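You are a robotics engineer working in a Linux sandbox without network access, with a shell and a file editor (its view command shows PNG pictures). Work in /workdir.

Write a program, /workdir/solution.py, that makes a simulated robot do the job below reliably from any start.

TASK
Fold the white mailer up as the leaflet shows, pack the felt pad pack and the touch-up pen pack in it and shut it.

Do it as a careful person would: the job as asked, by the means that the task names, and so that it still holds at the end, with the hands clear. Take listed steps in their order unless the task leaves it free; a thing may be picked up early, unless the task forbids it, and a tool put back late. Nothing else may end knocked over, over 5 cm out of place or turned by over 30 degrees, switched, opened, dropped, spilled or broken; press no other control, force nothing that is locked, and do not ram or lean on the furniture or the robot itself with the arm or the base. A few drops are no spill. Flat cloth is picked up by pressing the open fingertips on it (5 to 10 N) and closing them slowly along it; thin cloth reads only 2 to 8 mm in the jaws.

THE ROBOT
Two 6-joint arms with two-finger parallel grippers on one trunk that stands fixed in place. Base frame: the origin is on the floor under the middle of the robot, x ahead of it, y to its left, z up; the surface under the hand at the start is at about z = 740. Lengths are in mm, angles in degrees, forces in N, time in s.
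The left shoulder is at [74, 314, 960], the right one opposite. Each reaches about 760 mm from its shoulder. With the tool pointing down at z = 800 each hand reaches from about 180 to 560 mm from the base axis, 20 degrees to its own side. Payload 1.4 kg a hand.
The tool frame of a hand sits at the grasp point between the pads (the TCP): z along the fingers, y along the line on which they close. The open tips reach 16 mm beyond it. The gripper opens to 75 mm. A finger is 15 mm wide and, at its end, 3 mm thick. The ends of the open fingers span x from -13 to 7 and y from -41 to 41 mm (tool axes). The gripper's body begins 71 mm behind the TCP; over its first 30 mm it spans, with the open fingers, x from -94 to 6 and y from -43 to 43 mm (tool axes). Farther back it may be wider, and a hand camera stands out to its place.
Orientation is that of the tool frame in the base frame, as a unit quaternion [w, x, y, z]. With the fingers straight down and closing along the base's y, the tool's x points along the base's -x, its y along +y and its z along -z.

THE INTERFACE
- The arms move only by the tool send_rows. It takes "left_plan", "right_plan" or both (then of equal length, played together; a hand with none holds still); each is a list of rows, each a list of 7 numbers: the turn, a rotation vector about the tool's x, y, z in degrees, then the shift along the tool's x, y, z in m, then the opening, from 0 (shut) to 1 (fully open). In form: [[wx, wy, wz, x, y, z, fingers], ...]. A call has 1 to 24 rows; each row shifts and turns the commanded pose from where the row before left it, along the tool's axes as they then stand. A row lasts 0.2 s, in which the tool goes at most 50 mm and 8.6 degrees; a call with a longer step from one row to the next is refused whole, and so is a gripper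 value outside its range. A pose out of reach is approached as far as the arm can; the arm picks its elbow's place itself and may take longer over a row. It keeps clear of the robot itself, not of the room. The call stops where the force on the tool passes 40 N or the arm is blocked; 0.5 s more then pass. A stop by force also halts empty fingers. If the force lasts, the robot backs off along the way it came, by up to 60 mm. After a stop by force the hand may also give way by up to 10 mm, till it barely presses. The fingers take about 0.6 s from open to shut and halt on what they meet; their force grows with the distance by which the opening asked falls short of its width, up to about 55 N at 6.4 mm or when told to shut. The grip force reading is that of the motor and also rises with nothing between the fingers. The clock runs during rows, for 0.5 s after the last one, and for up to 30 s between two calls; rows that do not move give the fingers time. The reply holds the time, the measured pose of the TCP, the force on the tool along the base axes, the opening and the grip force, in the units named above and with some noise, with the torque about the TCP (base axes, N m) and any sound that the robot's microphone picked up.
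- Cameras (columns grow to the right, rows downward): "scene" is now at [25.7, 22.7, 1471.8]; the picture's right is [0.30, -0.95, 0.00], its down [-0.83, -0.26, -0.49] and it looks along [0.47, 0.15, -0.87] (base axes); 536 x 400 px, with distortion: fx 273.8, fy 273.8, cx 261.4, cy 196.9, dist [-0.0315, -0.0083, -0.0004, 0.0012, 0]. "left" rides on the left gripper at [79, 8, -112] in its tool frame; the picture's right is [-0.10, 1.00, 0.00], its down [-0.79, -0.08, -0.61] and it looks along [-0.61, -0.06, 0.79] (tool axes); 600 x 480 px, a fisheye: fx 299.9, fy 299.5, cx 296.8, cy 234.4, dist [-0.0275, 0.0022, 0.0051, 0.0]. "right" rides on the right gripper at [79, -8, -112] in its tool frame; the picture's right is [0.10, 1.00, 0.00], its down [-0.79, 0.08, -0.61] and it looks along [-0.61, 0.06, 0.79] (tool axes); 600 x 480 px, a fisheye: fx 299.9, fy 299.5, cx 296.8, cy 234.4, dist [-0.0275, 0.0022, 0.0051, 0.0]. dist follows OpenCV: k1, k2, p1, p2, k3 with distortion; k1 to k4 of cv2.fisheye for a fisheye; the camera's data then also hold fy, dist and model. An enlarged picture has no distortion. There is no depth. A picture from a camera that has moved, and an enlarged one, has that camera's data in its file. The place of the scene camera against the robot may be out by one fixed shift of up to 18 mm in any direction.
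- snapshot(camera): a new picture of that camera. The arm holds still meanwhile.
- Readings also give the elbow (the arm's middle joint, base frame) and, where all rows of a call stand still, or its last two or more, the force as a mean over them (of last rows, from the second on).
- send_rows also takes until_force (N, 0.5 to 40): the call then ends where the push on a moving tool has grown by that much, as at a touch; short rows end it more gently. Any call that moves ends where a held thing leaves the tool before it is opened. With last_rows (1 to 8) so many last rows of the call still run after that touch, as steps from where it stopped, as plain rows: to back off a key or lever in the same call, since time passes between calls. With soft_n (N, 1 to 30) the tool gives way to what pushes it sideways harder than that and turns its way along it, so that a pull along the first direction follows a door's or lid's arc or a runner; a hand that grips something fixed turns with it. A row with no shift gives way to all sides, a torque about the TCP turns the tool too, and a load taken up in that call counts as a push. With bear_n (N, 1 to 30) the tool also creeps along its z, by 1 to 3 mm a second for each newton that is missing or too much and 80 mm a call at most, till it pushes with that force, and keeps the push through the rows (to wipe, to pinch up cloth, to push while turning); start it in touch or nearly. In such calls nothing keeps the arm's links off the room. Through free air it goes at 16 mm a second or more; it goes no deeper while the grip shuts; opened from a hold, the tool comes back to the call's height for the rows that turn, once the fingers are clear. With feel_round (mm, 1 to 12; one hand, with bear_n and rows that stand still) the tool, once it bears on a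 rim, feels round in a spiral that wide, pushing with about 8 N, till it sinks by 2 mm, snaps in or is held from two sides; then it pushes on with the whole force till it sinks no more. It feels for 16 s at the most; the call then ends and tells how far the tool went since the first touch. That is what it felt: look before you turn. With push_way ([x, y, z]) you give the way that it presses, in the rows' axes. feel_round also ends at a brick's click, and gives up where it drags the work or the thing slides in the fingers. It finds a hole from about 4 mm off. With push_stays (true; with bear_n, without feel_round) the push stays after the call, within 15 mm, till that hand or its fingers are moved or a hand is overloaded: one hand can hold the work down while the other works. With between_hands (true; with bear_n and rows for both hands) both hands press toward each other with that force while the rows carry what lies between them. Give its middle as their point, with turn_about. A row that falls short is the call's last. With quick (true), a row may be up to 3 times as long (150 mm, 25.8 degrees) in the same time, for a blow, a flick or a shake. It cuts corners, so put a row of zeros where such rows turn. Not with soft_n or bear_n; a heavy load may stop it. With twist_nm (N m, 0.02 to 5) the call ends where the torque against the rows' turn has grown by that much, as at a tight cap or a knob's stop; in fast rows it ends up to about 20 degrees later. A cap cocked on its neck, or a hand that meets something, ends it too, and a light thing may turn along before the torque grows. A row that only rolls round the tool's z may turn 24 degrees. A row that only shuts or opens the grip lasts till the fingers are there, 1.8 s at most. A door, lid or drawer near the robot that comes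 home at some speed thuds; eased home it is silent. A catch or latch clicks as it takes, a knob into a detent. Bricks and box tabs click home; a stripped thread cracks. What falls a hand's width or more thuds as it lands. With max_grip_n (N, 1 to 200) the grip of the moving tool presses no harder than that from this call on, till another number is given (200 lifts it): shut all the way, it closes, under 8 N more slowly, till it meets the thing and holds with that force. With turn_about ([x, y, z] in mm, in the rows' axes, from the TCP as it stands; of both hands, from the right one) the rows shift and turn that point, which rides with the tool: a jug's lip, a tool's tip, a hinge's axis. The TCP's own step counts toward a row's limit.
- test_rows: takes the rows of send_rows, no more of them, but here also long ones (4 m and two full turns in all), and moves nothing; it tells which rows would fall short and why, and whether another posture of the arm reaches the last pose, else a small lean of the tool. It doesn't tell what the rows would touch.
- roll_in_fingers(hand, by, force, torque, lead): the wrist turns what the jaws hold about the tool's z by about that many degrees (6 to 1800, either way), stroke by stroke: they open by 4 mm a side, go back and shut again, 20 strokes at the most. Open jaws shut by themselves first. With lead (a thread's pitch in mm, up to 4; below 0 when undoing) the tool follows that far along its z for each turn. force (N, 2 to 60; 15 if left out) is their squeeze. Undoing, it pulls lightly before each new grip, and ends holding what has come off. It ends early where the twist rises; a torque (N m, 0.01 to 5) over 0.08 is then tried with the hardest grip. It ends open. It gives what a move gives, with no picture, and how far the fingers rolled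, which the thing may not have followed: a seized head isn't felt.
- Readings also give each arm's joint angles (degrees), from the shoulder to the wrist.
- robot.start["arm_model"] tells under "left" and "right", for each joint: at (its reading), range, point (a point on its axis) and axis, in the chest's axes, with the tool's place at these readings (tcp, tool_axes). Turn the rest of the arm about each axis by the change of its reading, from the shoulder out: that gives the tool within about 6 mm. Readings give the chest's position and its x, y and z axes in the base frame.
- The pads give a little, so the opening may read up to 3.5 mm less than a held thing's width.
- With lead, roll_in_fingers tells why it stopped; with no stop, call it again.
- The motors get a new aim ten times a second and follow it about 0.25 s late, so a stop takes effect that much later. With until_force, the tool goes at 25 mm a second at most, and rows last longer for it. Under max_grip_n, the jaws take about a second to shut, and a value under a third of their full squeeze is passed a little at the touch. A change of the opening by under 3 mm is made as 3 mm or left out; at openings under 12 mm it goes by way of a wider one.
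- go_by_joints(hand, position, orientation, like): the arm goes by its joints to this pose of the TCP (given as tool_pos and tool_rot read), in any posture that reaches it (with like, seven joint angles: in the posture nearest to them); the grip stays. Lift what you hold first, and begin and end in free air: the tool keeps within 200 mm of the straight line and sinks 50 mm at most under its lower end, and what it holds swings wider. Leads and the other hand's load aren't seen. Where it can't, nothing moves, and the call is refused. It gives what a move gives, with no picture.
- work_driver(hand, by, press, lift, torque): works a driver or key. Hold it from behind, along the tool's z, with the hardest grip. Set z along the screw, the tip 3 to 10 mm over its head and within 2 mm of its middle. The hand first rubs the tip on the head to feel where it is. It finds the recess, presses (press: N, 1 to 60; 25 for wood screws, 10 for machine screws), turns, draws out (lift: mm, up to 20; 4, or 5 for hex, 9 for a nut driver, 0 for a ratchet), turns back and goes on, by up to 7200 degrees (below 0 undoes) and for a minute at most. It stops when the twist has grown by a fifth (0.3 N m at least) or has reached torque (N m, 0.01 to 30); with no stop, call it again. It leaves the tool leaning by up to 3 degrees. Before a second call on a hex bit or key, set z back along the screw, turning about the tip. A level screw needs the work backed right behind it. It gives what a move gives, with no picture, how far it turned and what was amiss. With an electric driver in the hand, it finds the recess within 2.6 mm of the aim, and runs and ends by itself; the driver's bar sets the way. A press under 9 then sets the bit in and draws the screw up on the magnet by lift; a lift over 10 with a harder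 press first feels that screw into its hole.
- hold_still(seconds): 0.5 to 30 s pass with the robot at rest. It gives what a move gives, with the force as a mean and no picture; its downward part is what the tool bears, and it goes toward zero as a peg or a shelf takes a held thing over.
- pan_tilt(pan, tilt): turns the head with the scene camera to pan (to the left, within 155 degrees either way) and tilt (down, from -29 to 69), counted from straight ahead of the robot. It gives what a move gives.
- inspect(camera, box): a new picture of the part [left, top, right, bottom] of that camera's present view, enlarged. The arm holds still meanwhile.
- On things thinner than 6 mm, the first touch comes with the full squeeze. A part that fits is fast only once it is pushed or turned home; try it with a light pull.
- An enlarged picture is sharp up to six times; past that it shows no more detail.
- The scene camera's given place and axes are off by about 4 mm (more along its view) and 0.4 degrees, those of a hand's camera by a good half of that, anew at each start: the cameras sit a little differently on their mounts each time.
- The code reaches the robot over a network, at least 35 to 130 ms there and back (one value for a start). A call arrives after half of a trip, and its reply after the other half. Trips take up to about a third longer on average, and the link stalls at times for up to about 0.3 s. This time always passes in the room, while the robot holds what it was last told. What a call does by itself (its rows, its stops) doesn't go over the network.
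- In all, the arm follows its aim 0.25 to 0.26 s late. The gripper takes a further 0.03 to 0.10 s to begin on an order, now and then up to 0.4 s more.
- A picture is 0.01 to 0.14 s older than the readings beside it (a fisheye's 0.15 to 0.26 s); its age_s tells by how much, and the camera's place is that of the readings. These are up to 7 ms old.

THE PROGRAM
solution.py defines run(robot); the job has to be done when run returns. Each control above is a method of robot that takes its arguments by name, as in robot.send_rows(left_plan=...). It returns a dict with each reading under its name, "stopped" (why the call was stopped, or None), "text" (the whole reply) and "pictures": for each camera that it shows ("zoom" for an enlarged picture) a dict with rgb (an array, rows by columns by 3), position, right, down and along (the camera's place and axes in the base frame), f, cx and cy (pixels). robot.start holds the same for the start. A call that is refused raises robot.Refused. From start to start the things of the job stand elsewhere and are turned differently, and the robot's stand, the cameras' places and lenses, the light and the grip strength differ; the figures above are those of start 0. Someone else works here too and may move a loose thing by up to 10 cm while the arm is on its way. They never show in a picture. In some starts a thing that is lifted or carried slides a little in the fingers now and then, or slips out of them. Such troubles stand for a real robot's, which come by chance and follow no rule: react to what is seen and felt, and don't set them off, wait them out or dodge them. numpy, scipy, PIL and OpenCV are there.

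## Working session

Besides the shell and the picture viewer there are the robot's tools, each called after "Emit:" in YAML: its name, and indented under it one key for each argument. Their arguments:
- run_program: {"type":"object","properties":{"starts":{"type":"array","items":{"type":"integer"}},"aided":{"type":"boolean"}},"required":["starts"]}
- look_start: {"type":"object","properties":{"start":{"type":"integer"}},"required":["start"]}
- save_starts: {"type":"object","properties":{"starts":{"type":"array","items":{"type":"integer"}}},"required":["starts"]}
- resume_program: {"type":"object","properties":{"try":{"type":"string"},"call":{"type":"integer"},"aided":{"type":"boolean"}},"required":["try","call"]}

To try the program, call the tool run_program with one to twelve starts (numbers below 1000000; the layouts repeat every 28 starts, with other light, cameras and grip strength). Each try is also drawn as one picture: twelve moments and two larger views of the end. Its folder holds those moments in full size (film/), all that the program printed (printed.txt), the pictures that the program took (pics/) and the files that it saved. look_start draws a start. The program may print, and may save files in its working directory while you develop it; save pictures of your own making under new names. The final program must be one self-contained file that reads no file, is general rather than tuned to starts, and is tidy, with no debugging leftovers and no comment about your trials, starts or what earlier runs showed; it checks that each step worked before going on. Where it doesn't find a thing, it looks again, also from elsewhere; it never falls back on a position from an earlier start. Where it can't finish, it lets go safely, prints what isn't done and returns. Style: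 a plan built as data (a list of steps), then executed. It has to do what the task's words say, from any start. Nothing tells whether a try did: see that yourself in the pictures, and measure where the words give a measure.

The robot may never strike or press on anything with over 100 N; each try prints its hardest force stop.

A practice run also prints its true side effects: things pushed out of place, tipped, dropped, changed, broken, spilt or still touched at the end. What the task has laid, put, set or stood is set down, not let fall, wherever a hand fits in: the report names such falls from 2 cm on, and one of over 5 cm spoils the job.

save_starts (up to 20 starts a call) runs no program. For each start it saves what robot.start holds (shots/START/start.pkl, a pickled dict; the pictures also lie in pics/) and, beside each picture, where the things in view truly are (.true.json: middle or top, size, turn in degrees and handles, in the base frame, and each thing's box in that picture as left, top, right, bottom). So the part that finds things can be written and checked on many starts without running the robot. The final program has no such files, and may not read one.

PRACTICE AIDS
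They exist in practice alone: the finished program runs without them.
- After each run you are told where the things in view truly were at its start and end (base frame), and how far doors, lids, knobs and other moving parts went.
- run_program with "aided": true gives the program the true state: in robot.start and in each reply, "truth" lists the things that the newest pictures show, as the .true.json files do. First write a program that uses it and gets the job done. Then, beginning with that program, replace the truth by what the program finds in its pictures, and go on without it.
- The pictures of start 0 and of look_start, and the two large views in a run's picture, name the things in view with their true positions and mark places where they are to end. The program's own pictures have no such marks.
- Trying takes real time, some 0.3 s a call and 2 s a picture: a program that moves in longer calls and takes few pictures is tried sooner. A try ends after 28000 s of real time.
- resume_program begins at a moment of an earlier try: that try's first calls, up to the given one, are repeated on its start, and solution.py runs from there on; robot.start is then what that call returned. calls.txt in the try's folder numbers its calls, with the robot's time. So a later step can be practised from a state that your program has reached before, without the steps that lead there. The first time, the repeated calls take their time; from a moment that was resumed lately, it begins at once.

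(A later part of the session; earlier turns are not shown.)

```bash
cd /workdir; wc -l dev/*.py
```

```text
    71 dev/aided.py
   234 dev/arm.py
    99 dev/body.py
    17 dev/dbg.py
    84 dev/dry.py
     8 dev/exp.py
    60 dev/flat.py
   204 dev/geo.py
     8 dev/mk.py
    12 dev/mont.py
   382 dev/ops.py
   270 dev/prep.py
   137 dev/push.py
    44 dev/scan.py
   169 dev/see.py
    11 dev/t.py
    27 dev/util.py
  1837 total
```

```bash
cd /workdir/dev; cat ops.py
```

```text
BERTHS = {'pen pack': (1, 16, 0, 11, 28), 'felt pad pack': (17, 51, 18, 16, 0)}
HOLD = (-5, 24, -62, 54)


def swung(panel, deg, point):
    """Where a point of the flat blank gets to when this panel's crease is folded."""
    return at(hinge(*PANELS[panel][1:3], deg), point)


class Job(Bench):
    """Poses and forces are written for the left hand, in the mailer's frame; the right hand mirrors them."""

    def way(self, arm, point, R, spot=END, push=(0, 0, 0), grip=None, **expect):
        """The waypoint at which this spot of the hand lies at this point."""
        M = MIRROR if arm.side < 0 else np.eye(4)
        T = self.box @ M @ pose(point - R @ spot, R) @ M
        return T, grip, list((self.box @ M)[:3, :3] @ push), {k.replace('_', ' ').replace('my', arm.name): v for k, v in expect.items()}

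    def sweep(self, arm, way, start, end, force, most, stride=18):
        """Push a panel round its crease, never far ahead of it, and the harder the more the fingertip lags."""
        angles = np.arange(start - 10, end + 20, 2.)
        tips = np.array([at(way(a)[0], END) for a in angles])
        reached, tired = start, 0
        while reached < end - 3 and tired < 3:
            aim = min(reached + stride, end + 4)
            self.go(arm, (way(aim)[0], way(aim - 10, force=force)[2], way(aim)[3]), speed=7, rest=1)
            before, reached = reached, angles[np.linalg.norm(tips - at(arm.now, END), axis=1).argmin()]
            tired += force >= most and reached < before + 4
            force = np.clip(force + np.clip(.13 * (aim - reached), -1, 2), 1, most)
        return reached

    def press(self, arm, x, y, R, force, z=0.):
        """Hold the card down with the shut fingers."""
        spot = lowest(R, 0)
        self.go(arm, self.way(arm, [x, y, z + 35], R, spot, grip=0))
        self.go(arm, self.way(arm, [x, y, z + 1.5], R, spot), self.way(arm, [x, y, z + 1.5], R, spot, (0, 0, -force)), speed=8, rest=1)

    def unpress(self, arm, by=(0, 0, 40)):
        self.go(arm, [0, 0, 0], pose(self.box[:3, :3] @ (np.array(by) * [1, arm.side, 1])) @ arm.goal, speed=12)

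    def rise(self, arm, height=90):
        self.unpress(arm, (0, 0, max(0., height - at(inv(self.box) @ arm.goal, END)[2])))

    def stand_by(self, arm, **options):
        self.go(arm, self.way(arm, [-60, 230, 130], tool(-60, 55)), **{'speed': 35, 'spin': 8, **options})

    def crack_back(self, L):
        R = self.other(L)
        self.travel({arm: self.way(arm, [-60, 230, 130], tool(-60, 55))[0] for arm in (L, R)})
        lean = rot(Y, -4) @ tool(-90, 62)
        spot = lowest(lean, OPENING)
        self.go(L, self.way(L, [-120, 45, 70], lean, spot, grip=OPENING), self.way(L, [-119, 45, 9], lean, spot), rest=2)
        self.sight(L)
        self.press(R, 95, -10, tool(-88, 46), 24)
        self.go(L, self.way(L, [-113, 45, -1.4], lean, spot), [0, 0, -7], speed=4, rest=1)
        self.go(L, self.way(L, [-109, 45, -1.4], lean, spot, (12, 0, -7)), speed=1, rest=1)

        def edge(a, radius, force, lean=lean, **expect):
            tilt = hinge(np.array([51.5, 0, 0]), Y, a)
            return self.way(L, at(tilt, [51.5 - radius, 45, -1.4]), lean, lowest(lean, OPENING), tilt[:3, :3] @ [force, 0, min(1, a / 10)],
                            tilt=expect.get('tilt', a))
        self.go(L, *[edge(a, 160.5, 8.5) for a in (0, 2, 5, 10, 16, 22, 27)], speed=7)
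        self.log('V')
        self.go(L, *[edge(a, 160.5, 6) for a in (20, 12)], edge(9, 172, 0, tilt=5), speed=7)
        self.log('off')

        def ramp(a, radius, opening=56, **expect):
            lean = rot(Y, -30) @ tool(-90, 62)
            return self.way(L, at(hinge(np.array([51.5, 0, 0]), Y, a), [51.5 - radius, 55, -1.5]), lean, (6, -opening / 2, TIP), grip=opening, **expect)
        self.go(L, ramp(7, 176), ramp(2, 170), ramp(2.2, 154, tilt=6), speed=6)
        self.log('in')
        self.go(L, *[ramp(a, *along(a, [5, 30, 58], [151, 148, 139], [56, 44, 16]), tilt=a + (60 - a) / 10) for a in (*range(5, 54, 8), 58)], speed=8, rest=2)
        self.log('V', True)

    def pinch_way(self, arm, a, tilt=0., push=(0, 0, 0), **expect):
        """The front wall in the jaws, at a degrees to the table, with the floor tilted about the back crease."""
        crease = at(hinge(np.array([51.5, 0, 0]), Y, tilt), [-51.5, 55, 0])
        return self.way(arm, crease + rot(Y, a) @ [-36, 0, 0], rot(Y, a - 90) @ tool(-90, 62), (6, 0, TIP), push, 0, tilt=tilt, front=a - tilt, **expect)

    def front_way(self, arm, a, r=46, force=0., lean=None, opening=40, **expect):
        lean = np.interp(a, [60, 105], [25, 5]) if lean is None else lean
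        return self.way(arm, swung('front', a, [-51.5 - r, 55, -1.5]), rot(Y, -lean) @ tool(-90, 62),
                        (6, -opening / 2, TIP), rot(Y, a) @ [0, 0, force], opening, **expect)

    def fold_front(self, L):
        R = self.other(L)
        self.go(L, self.pinch_way(L, 59, 59), speed=4, rest=4)
        self.log('pinch')
        self.unpress(R, (0, 20, 30))
        self.go(R, self.way(R, [70, 110, 110], tool(-85, 48)))
        self.go(L, *[self.pinch_way(L, 60, tilt, (0, 0, -2), back=25) for tilt in range(50, -1, -10)], speed=9, rest=1)
        self.log('down', True)
        self.go(L, *[self.pinch_way(L, a, 0, (0, 0, -3)) for a in (70, 80, 90, 100, 106)], speed=6, rest=1)
        self.log('up')
        self.look()
        self.press(R, 22, 52, tool(-88, 46), 24)
        self.go(L, self.front_way(L, 104, 40, 2, lean=-10, opening=20), self.front_way(L, 106, 46, 3), speed=5)
        self.log('open')
        self.go(L, *[self.front_way(L, a, force=3.5, front=a) for a in range(112, 137, 8)], speed=5, rest=2)
        self.log('front')
        self.go(L, self.front_way(L, 144, force=5), self.front_way(L, 152, force=7), speed=5, rest=3)
        self.log('front', True)
        self.rig.call('hold_still', seconds=30)
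        self.log('front')
        self.go(L, *[self.front_way(L, a, front=max(a, 85)) for a in range(140, 59, -10)], self.front_way(L, 60, 85), speed=8)
        self.look()

    def back_way(self, a, y, force=0., r=122, **expect):
        az, dip, below = along(a, [10, 90, 165], [-65, -84, -75], [24, 24, 35], [9 + (122 - y) * .8, 8, 8])
        return self.way(self.left, swung('back', a, [51.5 + r, y, -below]), tool(az, dip, -90), END, rot(Y, -a) @ [0, 0, force], 0, **expect)

    def fold_back(self):
        L, R = self.left, self.right
        self.go(R, self.way(R, [-80, 100, 95], tool(-80, 50)), self.way(R, [-5, 70, 80], tool(-82, 48), grip=0))
        self.press(R, -5, 48, tool(-82, 48), 18)
        self.unpress(L, (0, 20, 60))
        low = tool(-65, 26, -90)
        self.go(L, self.way(L, [40, 170, 110], tool(-75, 45, -30)), self.way(L, [130, 170, 70], low, grip=0), self.way(L, [160, 150, 14], low), self.way(L, [168, 98, 12], low))
        self.log('under')
        self.go(L, *[self.back_way(a, 98, force=1, back=a) for a in range(25, 86, 10)], speed=12, rest=1)
        self.log('back', True)
        self.go(L, *[self.back_way(a, 98, back=max(a, 38)) for a in range(70, 29, -10)], self.back_way(30, 68), speed=14)
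        self.unpress(R, (0, 0, 25))
        self.press(R, -5, 142, tool(-80, 38, -55), 22)
        self.log('again')
        self.go(L, *[self.back_way(a, 68, force=1, back=min(a, 151)) for a in range(40, 91, 10)], speed=12)
        self.log('back', True)
        self.go(L, *[self.back_way(a, 68, 1.5, np.interp(a, [100, 140], [122, 48]), back=min(a, 151)) for a in (*range(100, 151, 10), 158)], speed=10, rest=2)
        self.log('back', True)
        self.go(L, self.back_way(158, 68, 6, 48), rest=2)
        self.log('back')
        self.rig.call('hold_still', seconds=30)
        self.log('back')
        self.go(L, *[self.back_way(a, 68, 0, np.interp(a, [100, 140], [100, 55]), back=max(a, 82)) for a in range(140, 69, -10)], self.back_way(64, 170, r=100), speed=12, rest=2)
        self.look()

    def ear_way(self, arm, end, a, r=37., z=16., force=0., **expect):
        """end: -1 for the front ear, 1 for the back ear"""
        point = np.array([end * 51.5, 89.5, z]) + rot(Z, end * a) @ [end * 7, r, 0]
        R = tool(np.interp(a, [0, 160], [-66, -70]), 35, 36) if end > 0 else tool(np.interp(a, [0, 160], [-65, -95]), 48)
        ear = {'my_back_ear' if end > 0 else 'my_front_ear': expect.pop('ear', max(a, 0))}
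        return self.way(arm, point, R, END, rot(Z, end * a) @ [-end * force, 0, 0], 0, **ear, **expect)

    def fold_ears(self, arm):
        holder = self.other(arm)
        self.unpress(arm)
        self.press(holder, -10, 140, tool(-68, 50), 14)
        for end in (1, -1):
            self.go(arm, self.way(arm, [end * 85, 185, 75], tool(-75, 45, 20), grip=0), self.ear_way(arm, end, -35, 70, ear=-12), self.ear_way(arm, end, -35, ear=-12))
            self.go(arm, *[self.ear_way(arm, end, a, force=1.5, ear=max(a - 12, 0)) for a in range(-20, 181, 20)], speed=8, rest=3)
            self.log('ear', True)
            self.go(arm, *[self.ear_way(arm, end, a, ear=max(a - 12, 85)) for a in range(160, 59, -20)], self.ear_way(arm, end, 60, 70, 60, ear=85), speed=10, rest=1)
            self.log('off')
        self.look()

    def square_walls(self):
        L = self.left

        def front(a, z=44, **expect):
            return self.way(L, swung('front', a, [-51.5 - z, 60, -4.5]), rot(Y, -25) @ tool(-90, 62), (6, 0, TIP), grip=0, **expect)
        self.go(L, self.way(L, [-85, 110, 85], rot(Y, -25) @ tool(-90, 62)), front(62))
        self.go(L, front(80), front(97, front=92), speed=5, rest=2)
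        self.log('front')
        self.go(L, front(80, front=86), front(66), speed=4, rest=1)
        self.log('off')
        self.go(L, self.way(L, [-60, 160, 100], tool(-80, 50)), self.way(L, [40, 175, 110], tool(-80, 35, -60)), self.back_way(64, 175, r=100), self.back_way(64, 68, r=100))
        self.go(L, self.back_way(80, 68, r=100), self.back_way(100, 68, r=100, back=92, lid=8), speed=7, rest=2)
        self.log('back')
        self.go(L, self.back_way(80, 68, r=100, back=86, lid=0), self.back_way(66, 68, r=100), speed=6)
        self.go(L, self.back_way(64, 175, r=100))
        self.look()

    def flap_way(self, arm, y, z, lean, opening=0, finger=0, force=(0, 0), x=-8, **expect):
        """finger: 1 for the outer fingertip, -1 for the inner one, 0 for the middle between them"""
        return self.way(arm, [x, y, z], rot(X, -lean) @ tool(0, 64), (6, finger * opening / 2, TIP), (0, *force), opening, **expect)

    def lift_flap(self, arm):
        holder = self.other(arm)
        self.rise(holder)
        self.rise(arm)
        self.go(arm, self.flap_way(arm, 200, 120, 20), self.flap_way(arm, 228, 50, 4, OPENING, 1, x=-25))
        self.go(holder, self.way(holder, [-15, 60, 100], tool(*HOLD[2:])))
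        self.press(holder, *HOLD[:2], tool(*HOLD[2:]), 24)

        def edge(y, z, force=(0, 0), **expect):
            return self.flap_way(arm, y, z, 4, OPENING, 1, force, -25, **expect)
        self.go(arm, edge(222, 10), rest=1)
        self.go(arm, edge(218, -1.4), edge(218, -1.4, (0, -3)), speed=4, rest=1)
        self.go(arm, edge(213, -1.4, (-7, -3)), speed=2, rest=2)
        self.log('touch')

        def raised(a, share=1.):
            point, force = rot(X, a) @ [0, 61, -1.4], rot(X, .8 * a) @ [0, -share * np.interp(a, [0, 20, 45], [7, 6, 4]), 0]
            return edge(152 + point[1], point[2], force[1:], my_top=a)
        self.go(arm, *[raised(a) for a in (3, 8, 14, 20, 28, 36, 44)], speed=5, rest=1)
        self.log('lift')
        self.go(arm, *[raised(a) for a in (52, 60, 68)], speed=5, rest=1)
        self.log('lift')
        self.go(arm, raised(58, .5), raised(48, 0), edge(225, 50, my_top=20), speed=6, rest=1)
        self.look()

    def roll_flap(self, arm):
        def peg(a, r, lean, force=0., **expect):
            _, y, z = swung('left outer', a, [0, 93 + r, 0])
            return self.flap_way(arm, y, z, lean, force=(rot(X, a) @ [0, 0, force])[1:], **expect)
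        self.go(arm, self.flap_way(arm, 245, 45, 30), self.flap_way(arm, 228, 9, 58), self.flap_way(arm, 180, 7, 58, my_top=45), speed=12)
        self.log('under')
        self.go(arm, *[peg(a, 80, np.interp(a, [10, 100], [58, 45]), 1.5, my_outer=a - 8) for a in range(15, 96, 10)], speed=8, rest=1)
        self.log('up', True)
        self.go(arm, self.flap_way(arm, 72, 78, 28, force=(-2, -1), my_outer=90, my_top=50), self.flap_way(arm, 72, 78, 26, 46, -1, (-2, -1)), speed=5, rest=1)
        self.log('open')
        self.go(arm, self.flap_way(arm, 60, 70, 20, 52, -1, (-1.5, -2), my_top=75), self.flap_way(arm, 53, 59, 14, 52, -1, (0, -3), my_top=90), speed=5, rest=1)
        self.log('over', True)
        self.go(arm, self.flap_way(arm, 53, 46, 10, 48, -1, (0, -3), my_inner=22), self.flap_way(arm, 58, 32, 6, 39, -1, (0, -2), my_inner=45),
                self.flap_way(arm, 68, 22, 3, 27, -1, (0, -1), my_inner=65), speed=4, rest=1)
        self.log('down', True)
        self.go(arm, self.flap_way(arm, 86, 22, 0, 0, my_inner=90), rest=2, max_grip_n=25)
        self.log('pinch')
        self.go(arm, self.flap_way(arm, 89, 24, 0, 0, force=(0, 5)), rest=4)
        self.log('pull')
        self.rig.heard.clear()
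        for force in (16, 24, 30):
            self.go(arm, self.flap_way(arm, 88, 22, 0, 0, force=(0, -force)), rest=3)
            self.log('push')
            if 'click' in self.rig.heard:
                break
        self.go(arm, [0, 0, 0])
        self.go(arm, self.flap_way(arm, 89, 20, 0, 30), self.flap_way(arm, 89, 85, 0, 30), speed=10, rest=1)
        self.look()

    def withdraw(self):
        """Lift both hands off the mailer and take them out of the head camera's view."""
        aside = {arm: at(inv(self.box) @ arm.goal, END)[1] * arm.side for arm in (self.left, self.right)}
        for arm in sorted(aside, key=aside.get, reverse=True):
            if aside[arm] < 200:
                self.rise(arm, 100)
                self.go(arm, self.way(arm, [-50, 215, 120], tool(-65, 55)))
        self.clear_view()

    def pack_in(self, name, arm):
        """Set a pack on the floor of the tray, with the wrist leaning away from the lid."""
        (x, y, offset, lean, shove), width = BERTHS[name], PACKS[name][1]
        z = CARD / 2 + 6 * np.cos(np.radians(lean)) + width / 2 * np.sin(np.radians(lean))

        def over(x, y, z, lean=lean):
            return self.way(arm, [x, y, z], rot(Y, -lean) @ tool(-90, 70))[0]
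        beside = over(-15, 215, 22, 0)

        def ways(pack):
            for grasp in grasps(pack, 70, offset):
                for extra in (0, -360 * arm.side):
                    yield carried(grasp, beside[:3, 3] * (X + Y) + grasp[:3, 3] * Z, gap(grasp, beside)[1][2] + extra, 9)
        self.withdraw()
        way = self.take(arm, name, ways)
        self.carry(arm, name, *[raised(T, 18) for T in way])
        self.carry(arm, name, over(-15, 215, 86, 4), over(-8, y + 10, 86, 7), over(x / 2 - 3, y, 58, lean * .7), over(x - lean / 4, y, z + 22))
        self.log('in')
        self.carry(arm, name, over(x, y, z + 8), (over(x, y, z), [0, 0, -1.5]), speed=4)
        self.log('set', True)
        self.go(arm, [0, 0, 0], width + 6, rest=3)
        self.go(arm, over(x - lean / 6, y, z + 24), speed=8, max_grip_n=200)
        if shove:
            self.go(arm, 0, over(x + 26, y, 28, 18), over(x + 26, y, 7, 18), speed=8)
            self.go(arm, over(x + 17 - shove, y, 7, 9), speed=4, rest=2)
            self.log('shove', True)
            self.go(arm, over(x + 22 - shove, y, 12, 10), speed=5)
        self.go(arm, over(0, y, 70, 10), over(-15, y + 40, 100, 6), over(-30, 215, 120, 0), speed=10)
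        self.look()

    def frame(self, panel, **folds):
        return panel_poses(np.eye(4), {**self.folds, **{k.replace('_', ' '): v for k, v in folds.items()}})[panel]

    def hold_wall(self, arm):
        def wall(y, z, opening, force=0.):
            return self.way(arm, [-51.5, y, z], tool(-90, 46), (6, 0, TIP), (0, 0, -force), opening)
        self.rise(arm)
        self.go(arm, wall(90, 95, 24), wall(55, 36, 24), speed=14)
        self.go(arm, wall(55, 36, 0), wall(55, 36, 0, 5), rest=3, max_grip_n=30)
        self.log('hold')

    def hold_lid(self, arm):
        def lid(y, u, opening, force=0., az=-90, dip=26):
            F = self.frame('lid')
            return self.way(arm, at(F, [109.5 + u, y, 0]), F[:3, :3] @ rot(Y, 90) @ tool(az, dip), (6, 0, TIP), (0, 0, -force), opening)
        self.rise(arm)
        self.go(arm, self.way(arm, [-10, 175, 125], tool(-80, 38)), lid(150, 56, 50, az=-83, dip=32), lid(110, 40, 50, az=-86, dip=29), lid(64, 22, 44), speed=16)
        self.go(arm, lid(64, 22, 0), lid(64, 22, 0, 4), rest=3, max_grip_n=45)
        self.log('hold')

    def let_go(self, arm, back=70, opening=24.):
        self.go(arm, [0, 0, 0], opening, speed=14)
        T = arm.goal @ pose([0, 0, -back])
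        self.go(arm, nudge(T, [0, 0, 0, 0, 0, -6 * arm.side * -1]) if back > 80 else T, speed=14)

    def fold_tuck(self, arm):
        self.travel({each: self.way(each, [-20, 200, 150], tool(-80, 45))[0] for each in (self.left, self.right)})
        self.hold_lid(self.other(arm))

        def tuck(a, s=None, force=0., y=15, tuck=None):
            s = s or np.interp(a, [90, 150], [45, 39])
            F = self.frame('tuck', tuck=a)
            R = tool(*along(a, [-20, 40, 90, 160], [-78, -80, -80, -68], [34, 38, 48, 50]))
            return self.way(arm, at(F, [208.4 + s, y, -6]), R, END, F[:3, 2] * force, 0, tuck=max(a - 6, 0) if tuck is None else tuck)
        self.go(arm, self.way(arm, [20, 150, 195], tool(-76, 34), grip=0), tuck(-26, y=95), tuck(-26))
        self.go(arm, tuck(-8, force=1), speed=7)
        self.sweep(arm, tuck, -8, 165, 4, 10)
        self.log('tuck', True)
        self.go(arm, *[tuck(a, tuck=max(a - 6, 80)) for a in range(140, 59, -20)], tuck(50, 60, tuck=80), speed=10)
        self.look()
        if self.folds['tuck'] < 68:
            raise Trouble('tuck')

    def fold_wing(self, arm):
        def wing(a, d=36, force=0., wing=None):
            F = self.frame('left wing', left_wing=a)
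            R = tool(*along(a, [0, 170], [-76, -45], [28, 24], [0, 40]))
            return self.way(arm, at(F, [109.5 + 40, 81 + d, -7]), R, END, F[:3, 2] * force, 0, my_wing=max(a - 8, 0) if wing is None else wing)
        self.go(arm, self.way(arm, [15, 175, 145], tool(-76, 38), grip=0))
        for dwell in (5, 20, 30):
            start = self.folds[arm.name + ' wing'] - 22
            self.go(arm, wing(start, 75), wing(start))
            self.sweep(arm, wing, start, 178, 2, 7, 26)
            self.rig.call('hold_still', seconds=dwell)
            self.log('wing')
            self.go(arm, *[wing(a, force=1, wing=a - 8) for a in range(160, 99, -20)], wing(80, wing=90), speed=6)
            self.log('back')
            self.go(arm, wing(60, wing=90), wing(60, 80, wing=90), speed=8)
            self.look()
            if self.folds[arm.name + ' wing'] > 83:
                break

    def change_hold(self):
        self.let_go(self.left, 85, 44.)
        self.hold_wall(self.right)

    def shut_lid(self, arm):
        def wedge(lid, a, s, gap=0., force=3., lift=0., **expect):
            """The front fingertip on the tuck, s from its crease, and the rear one on the lid."""
            front, F = at(self.frame('tuck', lid=lid, tuck=a), [208.4 + s, 30, -1.5]), self.frame('lid', lid=lid)
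            opening = (at(inv(F), front)[2] + 1.5) / -F[0, 2] + gap
            R = tool(-90, np.interp(a, [60, 100], [48, 58]))
            return self.way(arm, front + [0, 0, lift], R, (6, -opening / 2, TIP), (0, 0, -force), opening, **{'lid': lid, 'tuck': a, **expect})
        rest = self.folds['tuck']
        if rest < 68 or min(self.folds['left wing'], self.folds['right wing']) < 80:
            raise Trouble('not folded')
        self.go(arm, self.way(arm, [-10, 140, 175], tool(-80, 42)), self.way(arm, [25, 110, 190], tool(-90, 42), grip=52), wedge(0, rest, 40, 12, 0, 12), rest=1)
        self.go(arm, wedge(2, 92, 40, 12, 1.5), wedge(4, 104, 38, 8, 2), wedge(6, 112, 34, 5, 2), speed=5, rest=1)
        self.log('wedge')
        self.let_go(self.other(arm))
        force = np.array([-1., 0, -4])
        for lid in (16, 26, 36, 45, 53, 60, 66, 71):
            T = wedge(lid, 112, np.interp(lid, [16, 71], [32, 15]), np.interp(lid, [16, 71], [4, 1]))
            self.go(arm, (T[0], T[1], list(self.box[:3, :3] @ force), T[3]), speed=6, rest=1)
            lag = self.box[:3, :3].T @ (at(arm.goal, END) - at(arm.now, END))
            self.log(f'lid {lid} f={force} lag={lag}', lid == 71)
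            force = np.clip(force + lag * [.15, 0, .3], [-4, 0, -11], [4, 0, -4])

        def top(lid, force=0., u=62):
            return self.way(arm, at(self.frame('lid', lid=lid), [109.5 + u, 30, -1.5]), tool(-90, 60), (6, 32, TIP), (0, 0, -force), 64, lid=lid, tuck=200 - lid * 1.22)
        self.go(arm, top(72, 3, 58), speed=4, rest=2)
        self.log('open')
        self.go(arm, top(82, 3), top(90, 4), speed=4, rest=2)
        self.log('down', True)
        for force in (10, 18, 26):
            self.go(arm, top(90, force), rest=3)
            self.log('press')
        self.go(arm, top(90, 1), rest=2)
        self.log('ease')
        self.go(arm, top(80, 0), rest=2, speed=4)
        self.log('ease')
        self.unpress(arm)
        self.rise(self.other(arm), 120)
        self.look()


PLAN = [('survey',), ('calibrate',), ('park', 'felt pad pack', 'right'), ('park', 'pen pack', 'left'), ('slide_blank',), ('calibrate',),
        ('crack_back', 'right'), ('fold_front', 'right'), ('fold_back',), ('fold_ears', 'right'), ('fold_ears', 'left'),
        ('square_walls',), ('lift_flap', 'left'), ('roll_flap', 'left'), ('lift_flap', 'right'), ('roll_flap', 'right'),
        ('pack_in', 'pen pack', 'left'), ('pack_in', 'felt pad pack', 'right'),
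        ('fold_tuck', 'right'), ('fold_wing', 'right'), ('change_hold',), ('fold_wing', 'left'), ('shut_lid', 'left')]
```

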